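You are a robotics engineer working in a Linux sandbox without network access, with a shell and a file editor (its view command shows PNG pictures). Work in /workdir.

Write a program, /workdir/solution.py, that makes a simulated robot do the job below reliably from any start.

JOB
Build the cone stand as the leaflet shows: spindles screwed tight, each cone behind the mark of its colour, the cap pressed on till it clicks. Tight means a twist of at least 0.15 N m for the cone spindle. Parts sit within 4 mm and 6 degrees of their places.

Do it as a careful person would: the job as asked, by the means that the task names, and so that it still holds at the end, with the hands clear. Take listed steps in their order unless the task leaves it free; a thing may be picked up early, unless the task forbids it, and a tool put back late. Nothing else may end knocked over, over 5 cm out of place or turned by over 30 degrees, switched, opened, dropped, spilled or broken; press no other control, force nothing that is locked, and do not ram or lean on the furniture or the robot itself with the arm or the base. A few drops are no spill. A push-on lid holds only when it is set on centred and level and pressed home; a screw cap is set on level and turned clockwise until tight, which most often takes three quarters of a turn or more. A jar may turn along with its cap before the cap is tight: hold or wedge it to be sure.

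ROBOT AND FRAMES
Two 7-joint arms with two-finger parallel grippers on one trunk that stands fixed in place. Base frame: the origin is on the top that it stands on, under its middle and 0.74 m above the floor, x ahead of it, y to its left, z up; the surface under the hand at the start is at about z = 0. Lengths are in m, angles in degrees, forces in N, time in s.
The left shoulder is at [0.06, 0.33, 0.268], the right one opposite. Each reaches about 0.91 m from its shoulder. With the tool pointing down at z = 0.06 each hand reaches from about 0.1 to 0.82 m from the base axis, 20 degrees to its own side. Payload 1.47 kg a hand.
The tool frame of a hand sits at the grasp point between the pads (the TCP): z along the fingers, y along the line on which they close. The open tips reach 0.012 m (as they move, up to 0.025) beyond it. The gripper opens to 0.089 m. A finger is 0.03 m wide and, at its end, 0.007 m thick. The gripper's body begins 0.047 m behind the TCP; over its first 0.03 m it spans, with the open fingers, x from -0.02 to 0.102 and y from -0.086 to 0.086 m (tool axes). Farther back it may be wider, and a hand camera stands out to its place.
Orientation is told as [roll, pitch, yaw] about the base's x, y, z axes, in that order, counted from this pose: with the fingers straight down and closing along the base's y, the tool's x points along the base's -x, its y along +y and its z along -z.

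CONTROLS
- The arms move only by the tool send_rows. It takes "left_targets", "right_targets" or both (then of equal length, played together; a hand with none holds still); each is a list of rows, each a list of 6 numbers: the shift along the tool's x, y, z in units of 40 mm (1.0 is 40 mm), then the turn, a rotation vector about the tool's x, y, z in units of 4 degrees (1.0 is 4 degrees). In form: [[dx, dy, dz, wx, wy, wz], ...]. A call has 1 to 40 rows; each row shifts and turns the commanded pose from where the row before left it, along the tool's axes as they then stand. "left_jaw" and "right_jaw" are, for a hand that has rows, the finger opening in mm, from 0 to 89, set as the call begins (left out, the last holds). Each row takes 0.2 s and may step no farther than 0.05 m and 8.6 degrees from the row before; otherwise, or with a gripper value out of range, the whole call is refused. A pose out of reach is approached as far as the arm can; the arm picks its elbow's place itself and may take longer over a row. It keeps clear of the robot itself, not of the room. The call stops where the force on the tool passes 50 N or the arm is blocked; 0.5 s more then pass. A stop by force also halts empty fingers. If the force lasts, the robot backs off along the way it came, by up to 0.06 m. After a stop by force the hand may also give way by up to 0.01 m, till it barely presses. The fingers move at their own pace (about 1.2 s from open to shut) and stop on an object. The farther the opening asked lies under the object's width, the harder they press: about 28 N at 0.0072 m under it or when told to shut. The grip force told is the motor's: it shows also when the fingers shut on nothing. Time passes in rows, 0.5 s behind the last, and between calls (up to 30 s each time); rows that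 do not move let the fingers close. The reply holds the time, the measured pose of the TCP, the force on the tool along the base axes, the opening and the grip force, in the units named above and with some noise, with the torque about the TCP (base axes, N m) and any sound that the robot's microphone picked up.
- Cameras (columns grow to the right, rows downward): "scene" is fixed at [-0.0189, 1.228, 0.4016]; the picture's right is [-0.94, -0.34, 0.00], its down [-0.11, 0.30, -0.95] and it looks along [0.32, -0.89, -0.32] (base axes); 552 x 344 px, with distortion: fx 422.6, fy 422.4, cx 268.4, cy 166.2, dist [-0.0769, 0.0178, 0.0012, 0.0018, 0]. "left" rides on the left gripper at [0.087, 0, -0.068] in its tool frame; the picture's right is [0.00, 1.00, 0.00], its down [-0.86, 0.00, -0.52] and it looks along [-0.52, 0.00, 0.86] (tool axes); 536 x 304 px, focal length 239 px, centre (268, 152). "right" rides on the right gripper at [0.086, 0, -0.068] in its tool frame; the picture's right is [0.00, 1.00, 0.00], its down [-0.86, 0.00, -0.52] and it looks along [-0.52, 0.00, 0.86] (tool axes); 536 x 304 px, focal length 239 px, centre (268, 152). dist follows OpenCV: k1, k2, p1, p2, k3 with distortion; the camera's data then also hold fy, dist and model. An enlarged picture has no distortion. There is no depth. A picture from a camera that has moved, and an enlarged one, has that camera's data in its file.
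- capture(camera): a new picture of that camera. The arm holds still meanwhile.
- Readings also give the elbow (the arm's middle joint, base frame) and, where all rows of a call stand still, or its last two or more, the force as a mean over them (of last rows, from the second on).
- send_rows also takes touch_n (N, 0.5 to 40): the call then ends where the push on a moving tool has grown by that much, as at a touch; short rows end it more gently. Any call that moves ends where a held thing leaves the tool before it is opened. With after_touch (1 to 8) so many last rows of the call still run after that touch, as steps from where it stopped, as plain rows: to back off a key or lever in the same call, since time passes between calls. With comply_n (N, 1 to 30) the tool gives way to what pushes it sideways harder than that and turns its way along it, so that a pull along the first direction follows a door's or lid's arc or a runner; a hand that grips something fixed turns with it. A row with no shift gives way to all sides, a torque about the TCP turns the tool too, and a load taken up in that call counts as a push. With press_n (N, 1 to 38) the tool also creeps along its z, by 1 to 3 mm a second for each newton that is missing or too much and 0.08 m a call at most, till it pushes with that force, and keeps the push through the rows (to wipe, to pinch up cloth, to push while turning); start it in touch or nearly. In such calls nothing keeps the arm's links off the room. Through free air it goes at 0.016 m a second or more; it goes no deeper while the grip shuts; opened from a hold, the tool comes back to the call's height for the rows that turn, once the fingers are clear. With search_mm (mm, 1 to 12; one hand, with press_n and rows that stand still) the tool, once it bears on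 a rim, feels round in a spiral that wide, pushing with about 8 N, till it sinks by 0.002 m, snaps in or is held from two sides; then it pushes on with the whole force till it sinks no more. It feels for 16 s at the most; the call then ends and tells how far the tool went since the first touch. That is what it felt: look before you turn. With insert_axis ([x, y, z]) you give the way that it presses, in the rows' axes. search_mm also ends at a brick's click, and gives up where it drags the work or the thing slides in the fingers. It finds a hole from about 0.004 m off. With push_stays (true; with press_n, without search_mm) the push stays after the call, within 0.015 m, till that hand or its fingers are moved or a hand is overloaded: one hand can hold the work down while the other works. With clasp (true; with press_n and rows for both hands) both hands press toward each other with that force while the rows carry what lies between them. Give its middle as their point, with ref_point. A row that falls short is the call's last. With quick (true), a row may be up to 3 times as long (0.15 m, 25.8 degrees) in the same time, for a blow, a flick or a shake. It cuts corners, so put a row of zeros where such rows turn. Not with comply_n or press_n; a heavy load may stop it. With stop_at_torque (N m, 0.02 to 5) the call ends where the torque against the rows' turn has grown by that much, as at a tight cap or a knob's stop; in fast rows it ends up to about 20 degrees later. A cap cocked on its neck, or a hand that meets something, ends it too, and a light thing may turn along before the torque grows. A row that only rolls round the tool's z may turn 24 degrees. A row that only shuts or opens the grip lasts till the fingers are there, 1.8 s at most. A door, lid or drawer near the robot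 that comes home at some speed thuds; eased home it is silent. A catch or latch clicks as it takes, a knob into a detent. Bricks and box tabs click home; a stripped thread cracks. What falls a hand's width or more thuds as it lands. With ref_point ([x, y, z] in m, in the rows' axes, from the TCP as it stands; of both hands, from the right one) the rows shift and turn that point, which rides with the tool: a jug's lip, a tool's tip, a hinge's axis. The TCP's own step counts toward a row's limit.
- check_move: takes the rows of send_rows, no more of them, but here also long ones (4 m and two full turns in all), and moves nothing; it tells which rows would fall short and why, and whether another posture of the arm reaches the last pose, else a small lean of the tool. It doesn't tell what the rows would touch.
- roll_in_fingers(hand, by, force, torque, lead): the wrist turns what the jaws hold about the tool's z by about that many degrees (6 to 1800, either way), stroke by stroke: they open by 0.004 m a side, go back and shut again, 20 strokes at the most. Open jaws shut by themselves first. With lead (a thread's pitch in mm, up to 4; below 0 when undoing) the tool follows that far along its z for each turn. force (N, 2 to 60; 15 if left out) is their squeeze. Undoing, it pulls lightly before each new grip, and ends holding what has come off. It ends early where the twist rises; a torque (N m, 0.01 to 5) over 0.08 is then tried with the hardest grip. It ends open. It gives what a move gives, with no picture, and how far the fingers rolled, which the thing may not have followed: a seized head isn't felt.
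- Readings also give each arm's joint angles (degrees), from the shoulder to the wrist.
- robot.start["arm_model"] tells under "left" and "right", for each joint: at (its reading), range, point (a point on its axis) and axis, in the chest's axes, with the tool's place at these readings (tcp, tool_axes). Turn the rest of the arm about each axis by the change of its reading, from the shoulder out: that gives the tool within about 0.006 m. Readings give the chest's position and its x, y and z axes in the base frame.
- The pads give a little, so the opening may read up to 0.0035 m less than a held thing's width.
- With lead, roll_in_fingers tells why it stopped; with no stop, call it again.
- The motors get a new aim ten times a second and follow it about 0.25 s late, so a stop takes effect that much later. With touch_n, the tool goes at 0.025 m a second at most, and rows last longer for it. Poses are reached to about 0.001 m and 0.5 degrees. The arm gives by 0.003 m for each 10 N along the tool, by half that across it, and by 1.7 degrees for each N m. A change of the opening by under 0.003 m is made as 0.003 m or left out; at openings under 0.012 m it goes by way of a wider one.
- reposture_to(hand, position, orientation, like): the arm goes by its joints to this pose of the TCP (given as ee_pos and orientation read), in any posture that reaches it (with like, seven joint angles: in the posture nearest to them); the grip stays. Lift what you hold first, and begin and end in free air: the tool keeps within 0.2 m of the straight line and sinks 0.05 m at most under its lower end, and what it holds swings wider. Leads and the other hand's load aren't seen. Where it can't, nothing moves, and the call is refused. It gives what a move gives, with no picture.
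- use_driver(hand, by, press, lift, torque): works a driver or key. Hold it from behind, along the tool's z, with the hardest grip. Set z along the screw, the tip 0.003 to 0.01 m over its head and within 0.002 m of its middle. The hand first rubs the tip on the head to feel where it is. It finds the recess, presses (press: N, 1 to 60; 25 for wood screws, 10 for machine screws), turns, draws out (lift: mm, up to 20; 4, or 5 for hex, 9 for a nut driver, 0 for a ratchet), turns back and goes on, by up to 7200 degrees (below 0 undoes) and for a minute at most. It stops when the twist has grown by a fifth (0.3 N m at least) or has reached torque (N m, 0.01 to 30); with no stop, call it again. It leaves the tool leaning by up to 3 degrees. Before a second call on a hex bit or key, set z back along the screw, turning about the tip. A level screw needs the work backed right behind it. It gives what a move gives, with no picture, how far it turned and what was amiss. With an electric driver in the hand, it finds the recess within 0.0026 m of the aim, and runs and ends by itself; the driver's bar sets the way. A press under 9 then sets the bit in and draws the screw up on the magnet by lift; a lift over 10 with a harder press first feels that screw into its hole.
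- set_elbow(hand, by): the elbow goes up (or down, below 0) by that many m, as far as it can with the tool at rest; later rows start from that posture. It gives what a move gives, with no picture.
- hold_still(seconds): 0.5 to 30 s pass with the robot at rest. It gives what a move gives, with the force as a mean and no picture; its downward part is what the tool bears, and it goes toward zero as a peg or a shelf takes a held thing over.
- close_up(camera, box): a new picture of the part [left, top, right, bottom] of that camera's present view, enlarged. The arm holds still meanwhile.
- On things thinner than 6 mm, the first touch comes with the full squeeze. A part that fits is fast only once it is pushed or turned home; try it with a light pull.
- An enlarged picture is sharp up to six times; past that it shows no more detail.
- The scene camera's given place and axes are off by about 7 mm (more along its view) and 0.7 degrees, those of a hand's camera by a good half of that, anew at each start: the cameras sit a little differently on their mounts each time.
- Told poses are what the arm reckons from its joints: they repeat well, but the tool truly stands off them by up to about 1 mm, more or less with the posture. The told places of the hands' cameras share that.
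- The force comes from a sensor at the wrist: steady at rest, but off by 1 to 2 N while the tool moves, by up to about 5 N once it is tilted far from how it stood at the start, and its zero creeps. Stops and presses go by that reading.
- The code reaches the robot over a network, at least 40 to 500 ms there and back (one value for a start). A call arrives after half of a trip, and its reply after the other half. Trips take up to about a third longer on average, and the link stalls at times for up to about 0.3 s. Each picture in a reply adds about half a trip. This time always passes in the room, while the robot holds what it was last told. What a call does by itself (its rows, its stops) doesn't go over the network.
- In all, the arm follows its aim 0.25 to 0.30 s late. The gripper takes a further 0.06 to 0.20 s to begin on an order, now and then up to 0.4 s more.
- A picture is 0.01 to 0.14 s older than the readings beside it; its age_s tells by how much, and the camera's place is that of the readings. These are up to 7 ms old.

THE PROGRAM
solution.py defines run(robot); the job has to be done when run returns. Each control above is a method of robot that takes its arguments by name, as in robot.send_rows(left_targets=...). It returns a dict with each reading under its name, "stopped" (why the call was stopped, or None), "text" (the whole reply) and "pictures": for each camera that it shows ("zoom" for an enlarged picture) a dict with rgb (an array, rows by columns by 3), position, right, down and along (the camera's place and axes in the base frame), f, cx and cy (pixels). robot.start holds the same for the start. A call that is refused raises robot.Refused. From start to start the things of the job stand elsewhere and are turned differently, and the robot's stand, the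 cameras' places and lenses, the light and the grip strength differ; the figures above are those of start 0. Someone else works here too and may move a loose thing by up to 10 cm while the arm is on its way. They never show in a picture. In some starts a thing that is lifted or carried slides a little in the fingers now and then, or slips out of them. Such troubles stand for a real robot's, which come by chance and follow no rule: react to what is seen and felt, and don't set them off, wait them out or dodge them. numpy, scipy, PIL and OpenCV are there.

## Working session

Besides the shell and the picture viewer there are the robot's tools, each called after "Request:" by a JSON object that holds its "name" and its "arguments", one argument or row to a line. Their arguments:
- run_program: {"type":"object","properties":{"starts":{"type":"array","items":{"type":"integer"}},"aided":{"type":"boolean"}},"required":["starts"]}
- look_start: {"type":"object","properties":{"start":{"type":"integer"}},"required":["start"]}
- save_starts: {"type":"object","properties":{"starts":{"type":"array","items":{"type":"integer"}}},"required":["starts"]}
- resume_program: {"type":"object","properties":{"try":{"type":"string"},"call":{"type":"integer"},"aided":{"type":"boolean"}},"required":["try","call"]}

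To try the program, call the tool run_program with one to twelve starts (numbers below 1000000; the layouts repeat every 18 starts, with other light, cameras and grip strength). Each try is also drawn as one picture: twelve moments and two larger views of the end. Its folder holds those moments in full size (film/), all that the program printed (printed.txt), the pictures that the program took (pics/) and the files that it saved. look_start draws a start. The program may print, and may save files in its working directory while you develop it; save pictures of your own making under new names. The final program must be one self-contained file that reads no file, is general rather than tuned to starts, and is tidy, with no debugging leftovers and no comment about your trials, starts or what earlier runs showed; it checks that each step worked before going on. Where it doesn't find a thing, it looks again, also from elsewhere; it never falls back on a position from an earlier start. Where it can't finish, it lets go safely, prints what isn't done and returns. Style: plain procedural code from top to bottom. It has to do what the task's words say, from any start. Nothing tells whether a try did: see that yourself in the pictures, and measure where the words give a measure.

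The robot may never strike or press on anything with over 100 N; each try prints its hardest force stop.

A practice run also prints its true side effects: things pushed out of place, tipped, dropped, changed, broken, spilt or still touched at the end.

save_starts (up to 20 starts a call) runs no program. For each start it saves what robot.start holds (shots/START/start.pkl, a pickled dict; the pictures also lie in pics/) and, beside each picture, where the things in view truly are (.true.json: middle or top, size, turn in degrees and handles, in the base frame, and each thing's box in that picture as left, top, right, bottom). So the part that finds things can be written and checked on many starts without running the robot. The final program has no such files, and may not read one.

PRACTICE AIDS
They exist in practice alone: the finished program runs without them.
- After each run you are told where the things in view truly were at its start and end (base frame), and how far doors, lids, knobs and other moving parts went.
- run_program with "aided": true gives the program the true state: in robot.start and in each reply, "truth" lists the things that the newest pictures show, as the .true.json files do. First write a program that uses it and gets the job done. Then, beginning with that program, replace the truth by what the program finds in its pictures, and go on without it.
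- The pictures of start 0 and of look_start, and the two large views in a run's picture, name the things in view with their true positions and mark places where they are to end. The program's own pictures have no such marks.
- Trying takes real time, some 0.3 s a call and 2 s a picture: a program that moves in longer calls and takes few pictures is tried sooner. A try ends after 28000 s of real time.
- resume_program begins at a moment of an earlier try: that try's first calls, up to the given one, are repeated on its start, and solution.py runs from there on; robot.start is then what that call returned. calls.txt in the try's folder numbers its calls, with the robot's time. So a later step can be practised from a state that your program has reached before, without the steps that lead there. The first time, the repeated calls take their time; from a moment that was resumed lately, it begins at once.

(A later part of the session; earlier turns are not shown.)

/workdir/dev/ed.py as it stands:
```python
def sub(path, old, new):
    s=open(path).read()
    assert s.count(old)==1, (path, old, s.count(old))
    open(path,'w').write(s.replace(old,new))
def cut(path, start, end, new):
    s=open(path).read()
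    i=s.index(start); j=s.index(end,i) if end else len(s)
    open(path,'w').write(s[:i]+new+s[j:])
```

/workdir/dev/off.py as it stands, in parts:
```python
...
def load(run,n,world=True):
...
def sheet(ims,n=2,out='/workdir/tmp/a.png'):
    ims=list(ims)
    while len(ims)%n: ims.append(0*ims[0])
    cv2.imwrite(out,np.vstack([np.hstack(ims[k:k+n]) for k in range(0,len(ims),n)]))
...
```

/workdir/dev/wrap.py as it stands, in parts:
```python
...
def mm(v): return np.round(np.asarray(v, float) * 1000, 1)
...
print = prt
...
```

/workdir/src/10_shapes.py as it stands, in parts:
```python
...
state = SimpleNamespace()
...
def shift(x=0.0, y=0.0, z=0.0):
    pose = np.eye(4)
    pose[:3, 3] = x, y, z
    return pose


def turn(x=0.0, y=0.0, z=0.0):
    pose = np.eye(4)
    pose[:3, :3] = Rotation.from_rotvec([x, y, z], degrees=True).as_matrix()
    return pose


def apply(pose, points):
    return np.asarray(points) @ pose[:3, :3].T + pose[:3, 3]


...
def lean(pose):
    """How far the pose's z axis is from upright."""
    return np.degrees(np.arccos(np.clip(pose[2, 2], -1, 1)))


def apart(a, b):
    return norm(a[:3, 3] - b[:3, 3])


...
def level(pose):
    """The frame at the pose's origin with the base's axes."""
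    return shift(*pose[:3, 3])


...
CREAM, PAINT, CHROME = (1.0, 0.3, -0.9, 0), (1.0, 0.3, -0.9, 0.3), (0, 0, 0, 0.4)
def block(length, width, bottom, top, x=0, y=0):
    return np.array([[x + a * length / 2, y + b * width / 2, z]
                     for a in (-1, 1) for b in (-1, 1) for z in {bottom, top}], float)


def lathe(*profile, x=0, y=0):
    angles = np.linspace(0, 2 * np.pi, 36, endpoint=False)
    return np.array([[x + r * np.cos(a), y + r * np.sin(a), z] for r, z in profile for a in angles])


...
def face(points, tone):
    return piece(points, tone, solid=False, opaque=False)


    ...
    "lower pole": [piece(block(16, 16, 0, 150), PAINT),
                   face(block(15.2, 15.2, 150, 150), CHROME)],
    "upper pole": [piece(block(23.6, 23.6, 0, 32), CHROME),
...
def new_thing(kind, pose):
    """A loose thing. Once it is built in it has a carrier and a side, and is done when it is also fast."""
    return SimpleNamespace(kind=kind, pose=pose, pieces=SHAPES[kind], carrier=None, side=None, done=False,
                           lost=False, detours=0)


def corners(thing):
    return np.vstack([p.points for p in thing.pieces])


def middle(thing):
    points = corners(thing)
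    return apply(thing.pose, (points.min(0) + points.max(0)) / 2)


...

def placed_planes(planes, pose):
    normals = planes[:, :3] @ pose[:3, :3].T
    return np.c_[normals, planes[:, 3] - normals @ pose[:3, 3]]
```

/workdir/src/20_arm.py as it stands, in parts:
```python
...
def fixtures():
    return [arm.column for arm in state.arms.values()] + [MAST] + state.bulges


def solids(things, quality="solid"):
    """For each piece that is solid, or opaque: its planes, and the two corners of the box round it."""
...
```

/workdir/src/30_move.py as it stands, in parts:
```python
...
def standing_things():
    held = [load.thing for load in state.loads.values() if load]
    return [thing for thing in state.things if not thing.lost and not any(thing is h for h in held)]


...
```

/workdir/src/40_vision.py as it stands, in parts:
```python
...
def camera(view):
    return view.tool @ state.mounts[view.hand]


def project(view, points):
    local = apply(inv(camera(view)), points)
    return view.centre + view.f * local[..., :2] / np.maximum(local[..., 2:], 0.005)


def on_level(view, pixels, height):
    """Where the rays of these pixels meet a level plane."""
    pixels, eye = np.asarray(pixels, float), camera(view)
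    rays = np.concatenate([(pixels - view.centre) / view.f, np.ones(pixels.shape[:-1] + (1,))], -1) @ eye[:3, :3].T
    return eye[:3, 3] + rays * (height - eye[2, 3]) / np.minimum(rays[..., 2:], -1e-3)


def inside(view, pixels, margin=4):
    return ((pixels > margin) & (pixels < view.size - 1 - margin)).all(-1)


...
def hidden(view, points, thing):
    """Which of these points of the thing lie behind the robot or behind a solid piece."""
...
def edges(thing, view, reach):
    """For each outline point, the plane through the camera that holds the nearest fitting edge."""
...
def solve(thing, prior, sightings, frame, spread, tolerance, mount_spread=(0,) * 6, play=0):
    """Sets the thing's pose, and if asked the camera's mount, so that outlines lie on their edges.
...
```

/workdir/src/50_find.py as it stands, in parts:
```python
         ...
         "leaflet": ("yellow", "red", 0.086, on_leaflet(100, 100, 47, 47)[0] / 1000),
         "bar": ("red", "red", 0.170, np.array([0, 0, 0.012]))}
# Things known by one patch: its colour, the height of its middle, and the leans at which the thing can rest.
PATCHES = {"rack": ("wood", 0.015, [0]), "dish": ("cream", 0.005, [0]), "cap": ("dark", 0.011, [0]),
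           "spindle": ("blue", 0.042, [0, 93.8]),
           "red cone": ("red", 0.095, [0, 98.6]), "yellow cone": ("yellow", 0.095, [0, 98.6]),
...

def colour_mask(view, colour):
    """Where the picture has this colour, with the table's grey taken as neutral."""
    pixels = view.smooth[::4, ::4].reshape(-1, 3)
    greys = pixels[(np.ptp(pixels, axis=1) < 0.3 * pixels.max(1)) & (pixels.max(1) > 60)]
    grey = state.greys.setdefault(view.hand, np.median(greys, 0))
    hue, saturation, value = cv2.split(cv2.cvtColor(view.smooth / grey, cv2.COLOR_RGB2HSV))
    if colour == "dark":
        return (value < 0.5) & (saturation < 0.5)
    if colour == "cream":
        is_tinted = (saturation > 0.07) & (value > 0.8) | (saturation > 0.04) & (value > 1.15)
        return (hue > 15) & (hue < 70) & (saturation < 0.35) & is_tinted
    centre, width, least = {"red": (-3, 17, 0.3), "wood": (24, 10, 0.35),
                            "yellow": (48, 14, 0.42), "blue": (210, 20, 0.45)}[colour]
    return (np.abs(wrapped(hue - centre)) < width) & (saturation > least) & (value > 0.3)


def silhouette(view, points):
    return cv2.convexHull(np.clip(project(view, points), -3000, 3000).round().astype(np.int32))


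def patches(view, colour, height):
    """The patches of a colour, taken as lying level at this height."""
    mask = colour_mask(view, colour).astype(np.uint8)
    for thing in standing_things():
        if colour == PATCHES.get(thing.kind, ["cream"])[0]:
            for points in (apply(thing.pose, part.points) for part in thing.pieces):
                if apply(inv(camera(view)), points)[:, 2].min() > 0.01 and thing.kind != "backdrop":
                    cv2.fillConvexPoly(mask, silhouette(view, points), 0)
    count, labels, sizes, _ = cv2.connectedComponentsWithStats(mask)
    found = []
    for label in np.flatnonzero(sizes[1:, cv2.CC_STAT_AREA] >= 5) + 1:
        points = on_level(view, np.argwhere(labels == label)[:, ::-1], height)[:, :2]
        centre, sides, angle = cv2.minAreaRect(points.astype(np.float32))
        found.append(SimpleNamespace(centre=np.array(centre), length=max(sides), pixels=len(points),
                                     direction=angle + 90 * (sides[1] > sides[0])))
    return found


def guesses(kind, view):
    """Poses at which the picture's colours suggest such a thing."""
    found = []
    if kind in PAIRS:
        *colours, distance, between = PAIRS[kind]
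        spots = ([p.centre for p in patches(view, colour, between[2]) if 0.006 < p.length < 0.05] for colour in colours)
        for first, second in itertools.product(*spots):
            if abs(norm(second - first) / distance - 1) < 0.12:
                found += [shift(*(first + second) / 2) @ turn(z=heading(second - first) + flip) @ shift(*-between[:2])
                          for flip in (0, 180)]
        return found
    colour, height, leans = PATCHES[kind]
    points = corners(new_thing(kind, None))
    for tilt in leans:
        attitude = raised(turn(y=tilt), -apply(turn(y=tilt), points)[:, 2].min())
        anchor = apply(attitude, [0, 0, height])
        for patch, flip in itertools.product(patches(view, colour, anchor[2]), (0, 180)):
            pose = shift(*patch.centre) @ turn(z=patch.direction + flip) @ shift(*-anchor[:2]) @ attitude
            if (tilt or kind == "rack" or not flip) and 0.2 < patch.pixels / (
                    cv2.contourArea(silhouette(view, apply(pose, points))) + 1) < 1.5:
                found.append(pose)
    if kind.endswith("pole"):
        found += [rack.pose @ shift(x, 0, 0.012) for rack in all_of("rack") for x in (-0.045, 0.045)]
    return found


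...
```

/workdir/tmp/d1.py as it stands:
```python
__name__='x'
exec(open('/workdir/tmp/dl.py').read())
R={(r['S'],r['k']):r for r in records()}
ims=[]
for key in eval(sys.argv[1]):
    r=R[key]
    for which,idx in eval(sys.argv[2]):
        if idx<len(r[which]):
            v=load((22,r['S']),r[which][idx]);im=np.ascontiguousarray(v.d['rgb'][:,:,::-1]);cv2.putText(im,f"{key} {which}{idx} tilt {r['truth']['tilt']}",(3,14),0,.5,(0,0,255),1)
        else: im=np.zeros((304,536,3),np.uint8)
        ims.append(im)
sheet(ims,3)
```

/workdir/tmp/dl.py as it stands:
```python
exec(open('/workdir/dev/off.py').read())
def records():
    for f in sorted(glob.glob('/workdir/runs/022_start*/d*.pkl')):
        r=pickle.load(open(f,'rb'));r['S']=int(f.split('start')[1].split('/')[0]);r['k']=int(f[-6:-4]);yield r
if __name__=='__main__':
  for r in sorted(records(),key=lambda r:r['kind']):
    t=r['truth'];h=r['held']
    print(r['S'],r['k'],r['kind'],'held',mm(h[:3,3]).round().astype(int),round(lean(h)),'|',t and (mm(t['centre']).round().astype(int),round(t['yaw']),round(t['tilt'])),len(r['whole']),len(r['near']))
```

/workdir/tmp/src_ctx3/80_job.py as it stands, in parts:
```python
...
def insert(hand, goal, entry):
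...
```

View /workdir/tmp/a.png

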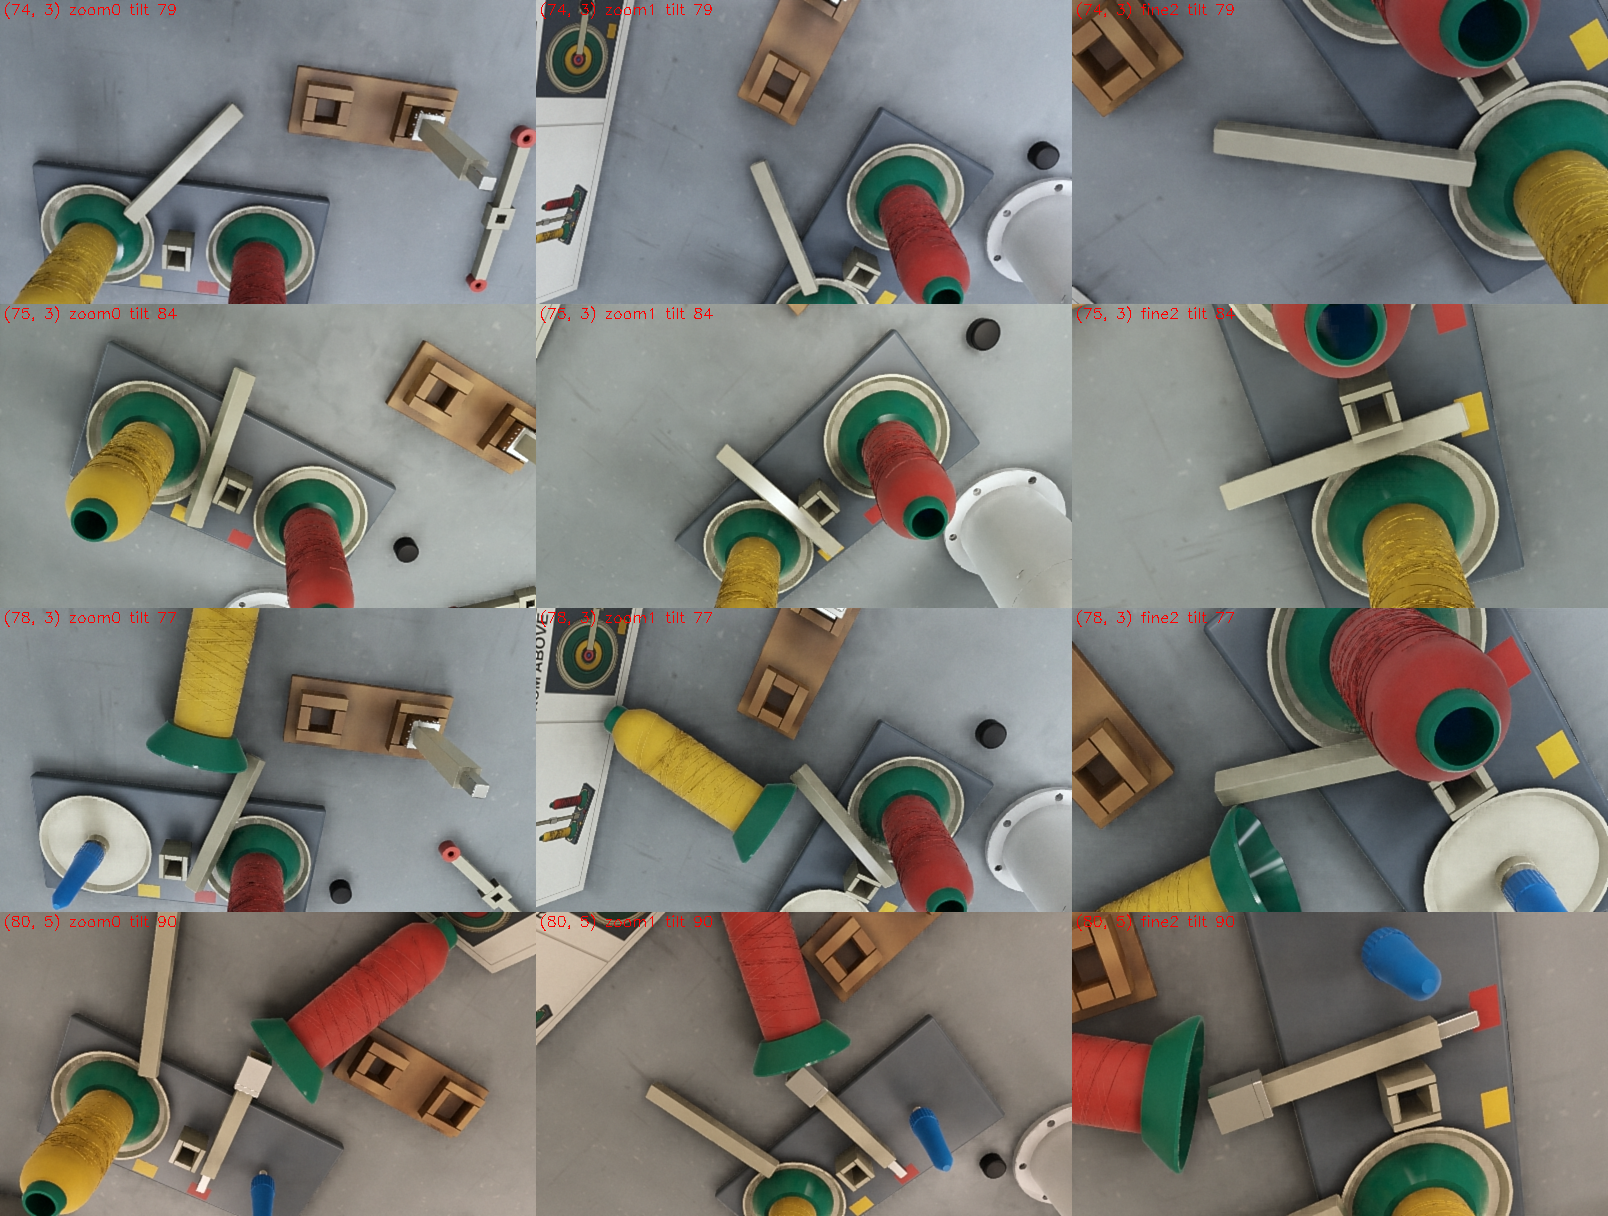

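```bash
cd /workdir && grep -E "slipped|slid between|made out" runs/019*/log.txt runs/020*/log.txt runs/021*/log.txt runs/018*/log.txt runs/017*/log.txt runs/016*/log.txt runs/015*/log.txt runs/014*/log.txt| cut -c1-120; for d in runs/022*; do echo $d $(grep -c "PRINT.*slipped" $d/log.txt) $(grep -c "NOTE drop [a-z ]* at" $d/log.txt); done; python3 tmp/d1.py "[(72,8),(74,6),(75,7),(77,3)]" "[('fine',0),('fine',1),('near',0)]"
```

```text
runs/019_start46/log.txt:PRINT Trouble: the spindle slipped out of the fingers.
runs/019_start46/log.txt:PRINT Trouble: the spindle slipped out of the fingers.
runs/021_start54/log.txt:PRINT Trouble: the dish slipped out of the fingers.
runs/021_start54/log.txt:PRINT Trouble: the spindle has slid between the fingers, or its place has shifted.
runs/021_start62/log.txt:PRINT Trouble: the bar slipped out of the fingers.
runs/021_start69/log.txt:PRINT Trouble: the dish slipped out of the fingers.
runs/021_start69/log.txt:PRINT Trouble: the dish slipped out of the fingers.
runs/021_start69/log.txt:PRINT Trouble: the lower pole slipped out of the fingers.
runs/021_start69/log.txt:PRINT Trouble: the lower pole slipped out of the fingers.
runs/022_start72 9 9
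runs/022_start73 5 5
runs/022_start74 7 7
runs/022_start75 8 8
runs/022_start76 5 5
runs/022_start77 3 3
runs/022_start78 8 7
runs/022_start80 7 7
runs/022_start82 7 6
runs/022_start83 7 7
runs/022_start86 11 10
runs/022_start89 5 5
```

View /workdir/tmp/a.png

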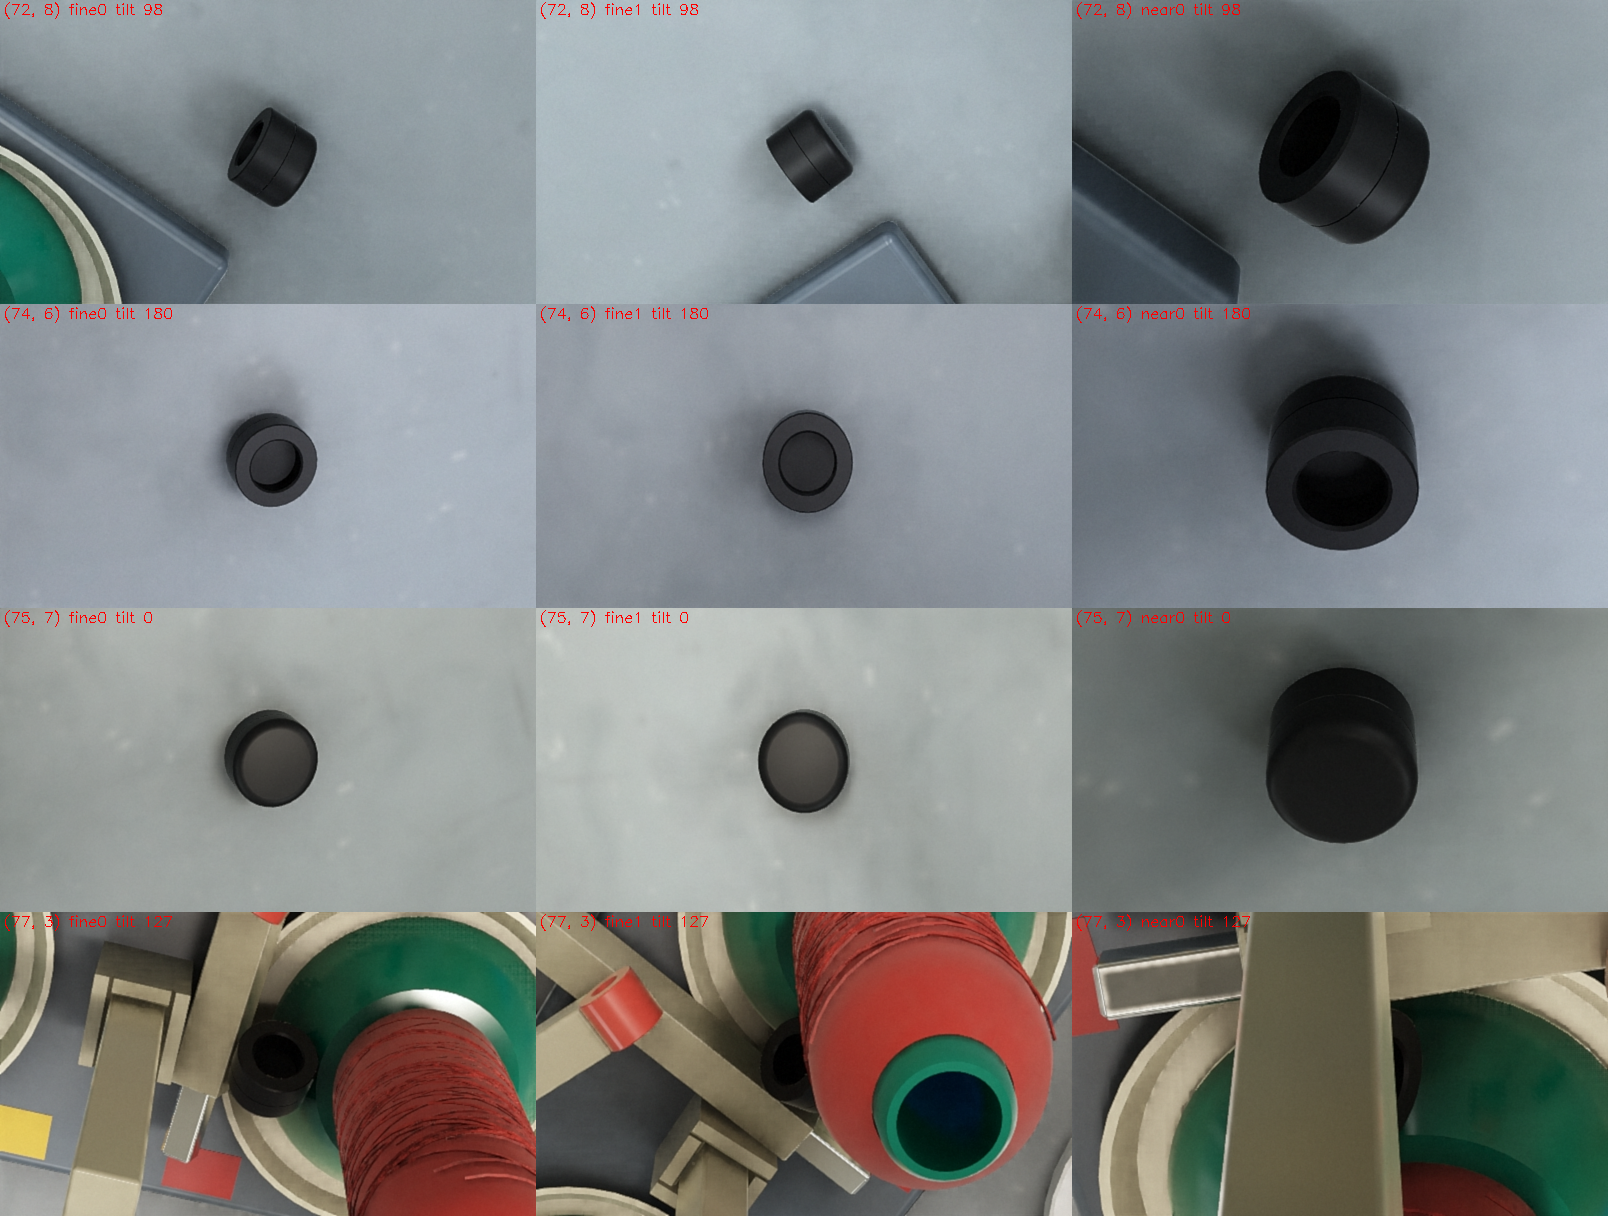

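```bash
cd /workdir && cp -r src tmp/src_before_drop
python3 - <<'EOF'
import sys; sys.path.insert(0,'/workdir/dev')
from ed import *
f='/workdir/src/50_find.py'
cut(f,'# Things known by one patch','def colour_mask','''

def patch(colour, core, *leans):
    """A thing's colour, points well within what has that colour (in mm), and the leans at which it can rest."""
    return SimpleNamespace(colour=colour, core=np.array(core) / 1000, leans=leans)


def axis_between(bottom, top):
    return np.linspace([0, 0, bottom], [0, 0, top], 14)


PATCHES = {"rack": patch("wood", [[0, 0, 15]], 0),
           "dish": patch("cream", lathe((45, 5))[::3], 0),
           "spindle": patch("blue", axis_between(2, 86), 0, 93.8),
           "red cone": patch("red", axis_between(35, 155), 0, 98.6),
           "yellow cone": patch("yellow", axis_between(35, 155), 0, 98.6),
           "lower pole": patch("cream", axis_between(3, 147), 90),
           "upper pole": patch("cream", axis_between(34, 138), 92),
           "bar": patch("cream", np.linspace([-73, 0, 6], [73, 0, 6], 14)),
           "cap": patch("dark", block(9, 9, 5, 13), 0)}


''')
s=open(f).read().replace('np.array([0, 0, 0.012]))}\n\n\ndef patch','np.array([0, 0, 0.012]))}\n\n\ndef patch');open(f,'w').write(s)
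cut(f,'def patches(view','    count, labels','''def strange_pixels(view, colour):
    """Where the picture has this colour though no known thing of that colour is there."""
    mask = colour_mask(view, colour).astype(np.uint8)
    for thing in standing_things():
        if colour == (PATCHES[thing.kind].colour if thing.kind in PATCHES else "cream"):
            for part in thing.pieces[1:] if thing.kind in ("base", "backdrop") else thing.pieces:
                points = apply(thing.pose, part.points)
                if apply(inv(camera(view)), points)[:, 2].min() > 0.01:
                    cv2.fillConvexPoly(mask, silhouette(view, points), 0)
    return mask


def patches(view, colour, height):
    """The patches of a colour, taken as lying level at this height."""
''')
sub(f,'cv2.connectedComponentsWithStats(mask)','cv2.connectedComponentsWithStats(strange_pixels(view, colour))')
cut(f,'    colour, height, leans = PATCHES[kind]','            if (tilt or','''    known_by, points = PATCHES[kind], corners(new_thing(kind, None))
    for tilt in known_by.leans:
        attitude = on_table(kind, turn(y=tilt))
        anchor = apply(attitude, known_by.core.mean(0))
        for spot, flip in itertools.product(patches(view, known_by.colour, anchor[2]), (0, 180)):
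            pose = shift(*spot.centre) @ turn(z=spot.direction + flip) @ shift(*-anchor[:2]) @ attitude
''')
sub(f,'0.2 < patch.pixels / (','0.2 < spot.pixels / (')
sub('/workdir/src/10_shapes.py','def placed_planes','''def on_table(kind, attitude):
    """The pose in this attitude with the thing's middle over the origin and its lowest point on the table."""
    thing = new_thing(kind, attitude)
    return shift(*-middle(thing)[:2], -apply(attitude, corners(thing))[:, 2].min()) @ attitude


def placed_planes''')
sub('/workdir/src/10_shapes.py','''face(block(15.2, 15.2, 150, 150), CHROME)],''','''face(block(15.2, 15.2, 0, 0), CHROME),
                   face(block(15.2, 15.2, 150, 150), CHROME)],''')
open('/workdir/src/52_fallen.py','w').write('''# ---------------------------------------------------------------- finding a part that may have fallen

CELL = 0.005


def votes_of(view, kind):
    """For each pixel: 1 if it has the part's colour, -1 if it has not though nothing is in the way, else 0."""
    colour = PATCHES[kind].colour
    pixels = np.mgrid[1:view.size[0]:4, 1:view.size[1]:4].T
    covered = hidden(view, on_level(view, pixels.reshape(-1, 2), 0.02), new_thing(kind, shift(z=-1)))
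    covered = cv2.resize(covered.reshape(pixels.shape[:2]).astype(np.float32), view.size.tolist())
    return cv2.GaussianBlur(np.where(colour_mask(view, colour), strange_pixels(view, colour), covered - 1), (0, 0), 2)


def vote_grid(kind, views, corner, counts):
    """The views' votes for the cells of a grid, leaving out those in known things."""
    cells = corner + CELL * np.indices(counts).reshape(3, -1).T
    votes = np.zeros(len(cells))
    for view in views:
        pixels = project(view, cells)
        shown = inside(view, pixels, 1)
        x, y = pixels[shown].round().astype(int).T
        votes[shown] += votes_of(view, kind)[y, x]
    for planes, bottom, ceiling in solids(standing_things() + fixtures()):
        near = np.flatnonzero(((cells > bottom) & (cells < ceiling)).all(1))
        votes[near[(cells[near] @ planes[:, :3].T + planes[:, 3]).max(1) < 0]] = -1
    return votes.reshape(counts)


def coloured_poses(kind, views, point):
    """Up to three poses round the point, in any attitude, at which the part would best fill its colour."""
    corner = np.r_[point[:2] - 0.35, CELL / 2]
    votes = np.pad(vote_grid(kind, views, corner, (141, 141, 46)), 20, constant_values=-len(views))
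    core, found = PATCHES[kind].core, []
    turns = Rotation.random(3000, random_state=0).as_matrix()
    steps = ((core - core.mean(0)) @ turns.transpose(0, 2, 1) / CELL).round().astype(int)
    seeds = np.argwhere(votes > 1.1)
    seeds = seeds[np.argsort(-votes[tuple(seeds.T)])[:6000]][::len(seeds[:6000]) // 600 + 1]
    scores = np.array([votes[tuple((seed + steps).T)].mean(0) for seed in seeds]).reshape(-1, len(turns))
    for k in np.argsort(-scores.max(1)):
        pose = shift(*corner + CELL * (seeds[k] - 20))
        pose[:3, :3] = turns[scores[k].argmax()]
        if scores[k].max() > 0.5 and all(apart(pose, earlier) > 0.04 for earlier in found):
            found.append(pose)
    return [pose @ shift(*-core.mean(0)) for pose in found[:3]]


def look_alikes(kind, pose):
    """The poses at which the part would fill about the same room."""
    centre = shift(*PATCHES[kind].core.mean(0))
    if kind == "cap":
        turns = [turn(), turn(y=180)] + [turn(z=yaw) @ turn(y=tilt) for tilt in (50, 98, 140)
                                         for yaw in range(0, 360, 45)]
        return [level(pose @ centre) @ attitude @ inv(centre) for attitude in turns]
    if kind == "bar":
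        turns = [turn(x=angle) for angle in range(0, 360, 45)]
    else:
        turns = [turn(x=flip) @ turn(z=spin) for flip in (0, 180)
                 for spin in ((0, 30, 60) if kind.endswith("pole") else [0])]
    return [pose @ centre @ attitude @ inv(centre) for attitude in turns]


def match_freely(kind, pose, views):
    """The part fitted, in any attitude, to several views at once. Its `evidence` tells how well they agree."""
    thing = new_thing(kind, pose)
    for reach in (0.008, 0.005, 0.003, 0.002, 0.001):
        solve(thing, thing.pose, [edges(thing, view, reach) for view in views], shift(*middle(thing)),
              [0.01, 0.01, 0.01, 10, 10, 10], reach / 4, play=0.0003)
    sightings = [edges(thing, view, 0.002) for view in views]
    hits = sum(np.exp(-0.5 * (s.misses / max(1, 0.0005 / s.pixel)) ** 2).sum() for s in sightings)
    thing.evidence = hits / (sum(s.shown for s in sightings) + 60)
    thing.shown = sum(s.shown for s in sightings)
    return thing
''')
EOF
cat > tmp/d2.py <<'EOF'
__name__='x'
exec(open('/workdir/tmp/dl.py').read())
def setup(r):
    run=(22,r['S']);state.greys=dict(r['greys']);state.bulges=r['bulges'];state.area=r['area']
    W=[load(run,n) for n in r['whole']];F=[load(run,n,False) for n in r['fine']];N=[load(run,n,False) for n in r['near']]
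    state.main=W[0].hand;state.base=state.things[0];state.things[r['index']].lost=True
    return W,F,N
def err(t,r):
    T=r['truth'];return f"d {mm(middle(t)-T['centre']).round().astype(int)} lean {lean(t.pose):.0f}/{T['tilt']} ev {t.evidence:.2f}"
if sys.argv[0].endswith('d2.py'):
  for r in sorted(records(),key=lambda r:r['kind']):
    if not eval(sys.argv[1]): continue
    W,F,N=setup(r);t0=time.time();kind=r['kind'];W=W[:int(os.environ.get('NV',4))]
    P=coloured_poses(kind,W,middle(new_thing(kind,r['held'])));t1=time.time()
    out=[]
    for p in P:
        ts=[match_freely(kind,q,W) for q in look_alikes(kind,p)[:2 if kind=='cap' else 9]]
        out.append((max(ts,key=lambda t:t.evidence),p))
    out.sort(key=lambda o:-o[0].evidence)
    s=f"{r['S']} {r['k']} {kind} n{len(P)} "
    if out:
        b,p=out[0];s+=f"seed {mm(middle(new_thing(kind,p))-r['truth']['centre']).round().astype(int)} "+err(b,r)+f" next {[round(o[0].evidence,2) for o in out[1:]]}"
        if F:
            ts=sorted((match_freely(kind,q,F) for q in look_alikes(kind,b.pose)),key=lambda t:-t.evidence)
            rival=[t.evidence for t in ts if t.pose[:3,2]@ts[0].pose[:3,2]<.9]
            s+=' | '+err(ts[0],r)+f" rival {max(rival,default=0):.2f}"
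            pickle.dump(ts[0].pose,open(f"/workdir/tmp/fit_{r['S']}_{r['k']}.pkl",'wb'))
    print(' '.join(s.split()).replace('np.float64',''),f"{t1-t0:.0f}/{time.time()-t1:.0f}s",flush=True)
EOF
export OMP_NUM_THREADS=1 OPENBLAS_NUM_THREADS=1; (python3 tmp/d2.py "'pole' in r['kind']" > tmp/o1.txt 2>&1 &  python3 tmp/d2.py "r['kind'] in ('bar','cap')" > tmp/o2.txt 2>&1; wait); cat tmp/o1.txt tmp/o2.txt
```

```text
72 5 lower pole n3 seed [-6 -5 20] d [-2 -2 26] lean 177/0 ev 0.33 next [(0.16), (0.15)] | d [-1 0 19] lean 0/0 ev 0.38 rival 0.38 2/2s
73 1 lower pole n3 seed [-210 -52 52] d [-205 -56 70] lean 3/0 ev 0.14 next [(0.0), (0.0)] | d [-205 -56 70] lean 3/0 ev 0.00 rival 0.00 2/2s
74 3 lower pole n3 seed [ 1 -2 6] d [-1 -1 0] lean 79/79 ev 0.69 next [(0.22), (0.17)] | d [-1 0 0] lean 101/79 ev 0.63 rival 0.63 1/3s
75 3 lower pole n3 seed [-271 -272 54] d [-268 -276 55] lean 121/84 ev 0.21 next [(0.18), (0.18)] | d [-268 -276 55] lean 121/84 ev 0.00 rival 0.00 2/2s
78 3 lower pole n3 seed [-233 -127 128] d [-233 -126 128] lean 47/77 ev 0.04 next [(0.0), (0.0)] | d [-233 -126 128] lean 47/77 ev 0.00 rival 0.00 2/2s
80 4 lower pole n3 seed [10 0 0] d [ 9 1 -2] lean 101/101 ev 0.43 next [(0.15), (0.14)] | d [ 4 0 -2] lean 100/101 ev 0.51 rival 0.51 2/2s
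82 3 lower pole n3 seed [ -95 -280 4] d [ -77 -263 21] lean 141/0 ev 0.12 next [(0.09), (0.05)] | d [ -77 -263 21] lean 141/0 ev 0.00 rival 0.00 2/2s
83 3 lower pole n3 seed [-254 46 70] d [-248 51 71] lean 169/0 ev 0.12 next [(0.11), (0.1)] | d [-248 51 71] lean 169/0 ev 0.00 rival 0.00 2/2s
86 8 lower pole n3 seed [-276 -9 -10] d [-284 -5 -23] lean 39/0 ev 0.22 next [(0.17), (0.11)] | d [-284 -5 -23] lean 39/0 ev 0.00 rival 0.00 2/2s
89 4 lower pole n3 seed [-114 -60 14] d [-110 -57 24] lean 6/0 ev 0.24 next [(0.0), (0.0)] | d [-133 -44 4] lean 26/0 ev 0.17 rival 0.17 1/2s
72 6 upper pole n3 seed [-1 20 2] d [ 1 22 5] lean 105/105 ev 0.46 next [(0.35), (0.29)] | d [ 1 22 4] lean 105/105 ev 0.44 rival 0.39 1/3s
73 2 upper pole n3 seed [ -6 -13 11] d [-1 0 7] lean 97/92 ev 0.56 next [(0.41), (0.14)] | d [-1 1 0] lean 94/92 ev 0.62 rival 0.39 2/3s
73 3 upper pole n3 seed [ -6 -14 2] d [0 1 5] lean 95/92 ev 0.68 next [(0.4), (0.18)] | d [ 0 1 -1] lean 93/92 ev 0.67 rival 0.43 2/3s
74 4 upper pole n3 seed [4 2 2] d [0 1 1] lean 92/92 ev 0.71 next [(0.46), (0.16)] | d [ 0 0 -1] lean 93/92 ev 0.57 rival 0.30 2/3s
75 4 upper pole n3 seed [-85 232 -43] d [-84 227 -40] lean 141/0 ev 0.36 next [(0.36), (0.07)] | d [-92 233 -43] lean 144/0 ev 0.19 rival 0.16 2/2s
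76 3 upper pole n3 seed [ 0 2 -14] d [ 2 0 -4] lean 177/0 ev 0.45 next [(0.09), (0.0)] | d [ 1 0 -12] lean 3/0 ev 0.32 rival 0.31 2/3s
77 1 upper pole n3 seed [-137 -47 116] d [-136 -50 114] lean 176/84 ev 0.14 next [(0.14), (0.01)] | d [-147 -68 148] lean 50/84 ev 0.13 rival 0.07 2/2s
78 4 upper pole n3 seed [-289 -28 -58] d [-289 -36 -65] lean 149/18 ev 0.24 next [(0.17), (0.08)] | d [-289 -36 -65] lean 149/18 ev 0.00 rival 0.00 1/2s
80 5 upper pole n3 seed [-15 -1 0] d [0 0 5] lean 94/90 ev 0.63 next [(0.38), (0.35)] | d [0 0 0] lean 91/90 ev 0.66 rival 0.41 1/3s
83 4 upper pole n3 seed [-28 -4 14] d [-28 -6 14] lean 95/100 ev 0.38 next [(0.31), (0.18)] | d [-22 -6 16] lean 87/100 ev 0.31 rival 0.28 2/3s
86 9 upper pole n3 seed [-6 1 3] d [0 0 2] lean 88/87 ev 0.70 next [(0.32), (0.15)] | d [ 0 1 -1] lean 88/87 ev 0.74 rival 0.44 2/3s
72 7 bar n3 seed [-176 -38 117] d [-180 -32 117] lean 97/92 ev 0.11 next [(0.1), (0.0)] | d [-180 -32 117] lean 97/92 ev 0.00 rival 0.00 2/3s
73 4 bar n3 seed [-187 -107 104] d [-181 -101 101] lean 92/169 ev 0.10 next [(0.0), (0.0)] | d [-181 -101 101] lean 92/169 ev 0.00 rival 0.00 2/3s
74 5 bar n3 seed [-28 64 -4] d [-28 68 -1] lean 76/14 ev 0.37 next [(0.17), (0.14)] | d [-29 63 -1] lean 104/14 ev 0.32 rival 0.32 2/4s
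75 5 bar n3 seed [-7 9 -1] d [1 0 2] lean 170/0 ev 0.66 next [(0.18), (0.04)] | d [1 1 2] lean 21/0 ev 0.52 rival 0.50 2/4s
75 6 bar n3 seed [-7 4 -1] d [1 0 2] lean 5/0 ev 0.69 next [(0.22), (0.09)] | d [ 0 -1 -1] lean 178/0 ev 0.71 rival 0.70 2/4s
76 4 bar n3 seed [-277 -178 112] d [-271 -183 70] lean 138/180 ev 0.15 next [(0.13), (0.12)] | d [-271 -183 70] lean 138/180 ev 0.00 rival 0.00 2/3s
77 2 bar n3 seed [ 2 -6 8] d [ 0 -2 0] lean 82/90 ev 0.62 next [(0.1), (0.0)] | d [ 0 -1 -2] lean 88/90 ev 0.56 rival 0.48 2/4s
78 5 bar n3 seed [-360 -112 128] d [-336 -107 106] lean 60/171 ev 0.11 next [(0.04), (0.03)] | d [-336 -107 106] lean 60/171 ev 0.00 rival 0.00 1/3s
80 6 bar n3 seed [-9 10 -2] d [-1 0 2] lean 172/0 ev 0.69 next [(0.37), (0.28)] | d [-1 0 1] lean 0/0 ev 0.71 rival 0.63 2/4s
82 4 bar n3 seed [ 6 -1 1] d [0 0 0] lean 81/90 ev 0.61 next [(0.16), (0.11)] | d [1 1 2] lean 129/90 ev 0.53 rival 0.49 2/4s
83 5 bar n3 seed [-70 100 4] d [-67 96 7] lean 65/45 ev 0.33 next [(0.1), (0.07)] | d [-66 91 12] lean 126/45 ev 0.34 rival 0.33 2/4s
86 10 bar n3 seed [-288 -34 -118] d [-285 -31 -125] lean 55/0 ev 0.22 next [(0.22), (0.18)] | d [-268 -43 -130] lean 133/0 ev 0.13 rival 0.09 2/4s
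89 5 bar n3 seed [-255 -24 33] d [-256 -29 37] lean 98/0 ev 0.01 next [(0.0), (0.0)] | d [-256 -29 37] lean 98/0 ev 0.00 rival 0.00 2/3s
72 8 cap n3 seed [ 0 -1 -4] d [-1 1 -4] lean 174/98 ev 0.43 next [(0.12), (0.0)] | d [-1 1 0] lean 98/98 ev 0.59 rival 0.55 1/2s
72 9 cap n3 seed [-150 -161 104] d [-151 -162 94] lean 37/0 ev 0.17 next [(0.05), (0.0)] | d [-151 -162 94] lean 0/0 ev 0.00 rival 0.00 1/2s
74 6 cap n3 seed [ 0 1 -2] d [0 0 2] lean 0/180 ev 0.55 next [(0.06), (0.0)] | d [0 0 0] lean 180/180 ev 0.64 rival 0.64 1/2s
74 7 cap n3 seed [-521 285 174] d [-529 292 164] lean 172/180 ev 0.05 next [(0.03), (0.01)] | d [-529 292 164] lean 0/180 ev 0.00 rival 0.00 1/2s
75 7 cap n3 seed [-210 362 158] d [-204 359 160] lean 22/0 ev 0.05 next [(0.04), (0.04)] | d [-204 359 160] lean 0/0 ev 0.00 rival 0.00 1/2s
75 8 cap n3 seed [0 0 0] d [-1 -1 2] lean 4/98 ev 0.46 next [(0.2), (0.05)] | d [-1 -1 0] lean 78/98 ev 0.56 rival 0.51 1/3s
76 5 cap n3 seed [ 4 -2 -8] d [ 0 0 -1] lean 155/157 ev 0.51 next [(0.12), (0.1)] | d [0 0 0] lean 155/157 ev 0.63 rival 0.60 1/2s
77 3 cap n3 seed [-223 144 170] d [-216 148 175] lean 176/127 ev 0.05 next [(0.01), (0.0)] | d [-216 148 175] lean 0/127 ev 0.00 rival 0.00 1/2s
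78 6 cap n3 seed [ 0 3 -2] d [ 1 0 -2] lean 179/180 ev 0.55 next [(0.21), (0.05)] | d [1 0 3] lean 2/180 ev 0.66 rival 0.66 1/2s
78 7 cap n3 seed [ 21 -429 56] d [ 26 -432 43] lean 174/98 ev 0.16 next [(0.01), (0.01)] | d [ 26 -432 43] lean 0/98 ev 0.00 rival 0.00 1/2s
80 7 cap n3 seed [-60 219 90] d [-51 218 84] lean 177/98 ev 0.22 next [(0.14), (0.14)] | d [-51 218 84] lean 0/98 ev 0.00 rival 0.00 1/2s
82 5 cap n3 seed [-2 0 -4] d [0 0 0] lean 25/98 ev 0.46 next [(0.01), (0.0)] | d [ 0 -2 1] lean 98/98 ev 0.59 rival 0.56 1/2s
82 6 cap n3 seed [ 0 1 -2] d [ 0 0 -2] lean 180/180 ev 0.56 next [(0.1), (0.0)] | d [0 0 2] lean 0/180 ev 0.64 rival 0.64 1/2s
83 6 cap n3 seed [-332 406 166] d [-338 403 164] lean 2/98 ev 0.02 next [(0.0), (0.0)] | d [-338 403 164] lean 0/98 ev 0.00 rival 0.00 1/2s
83 7 cap n3 seed [-186 159 114] d [-184 162 118] lean 169/180 ev 0.03 next [(0.03), (0.0)] | d [-184 162 118] lean 0/180 ev 0.00 rival 0.00 1/2s
```

```bash
cd /workdir && cat > tmp/d3.py <<'EOF'
exec(open('/workdir/tmp/d2.py').read())
R={(r['S'],r['k']):r for r in records()};ims=[]
for key in eval(sys.argv[1]):
    r=R[key];W,F,N=setup(r);v=W[0]
    ims.append(np.ascontiguousarray(v.d['rgb'][:,:,::-1]))
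    for v in W[:2]:
        m=votes_of(v,r['kind']);im=cv2.cvtColor(((m+1)*127).astype(np.uint8),cv2.COLOR_GRAY2BGR)
        cv2.circle(im,project(v,np.array(r['truth']['centre'])).astype(int).tolist(),14,(0,0,255));cv2.putText(im,str(key)+r['kind'],(3,14),0,.5,(0,0,255),1);ims.append(im)
sheet(ims,3)
EOF
python3 tmp/d3.py "[(75,3),(78,3),(72,7),(72,9)]"
```

```text
(no output)
```

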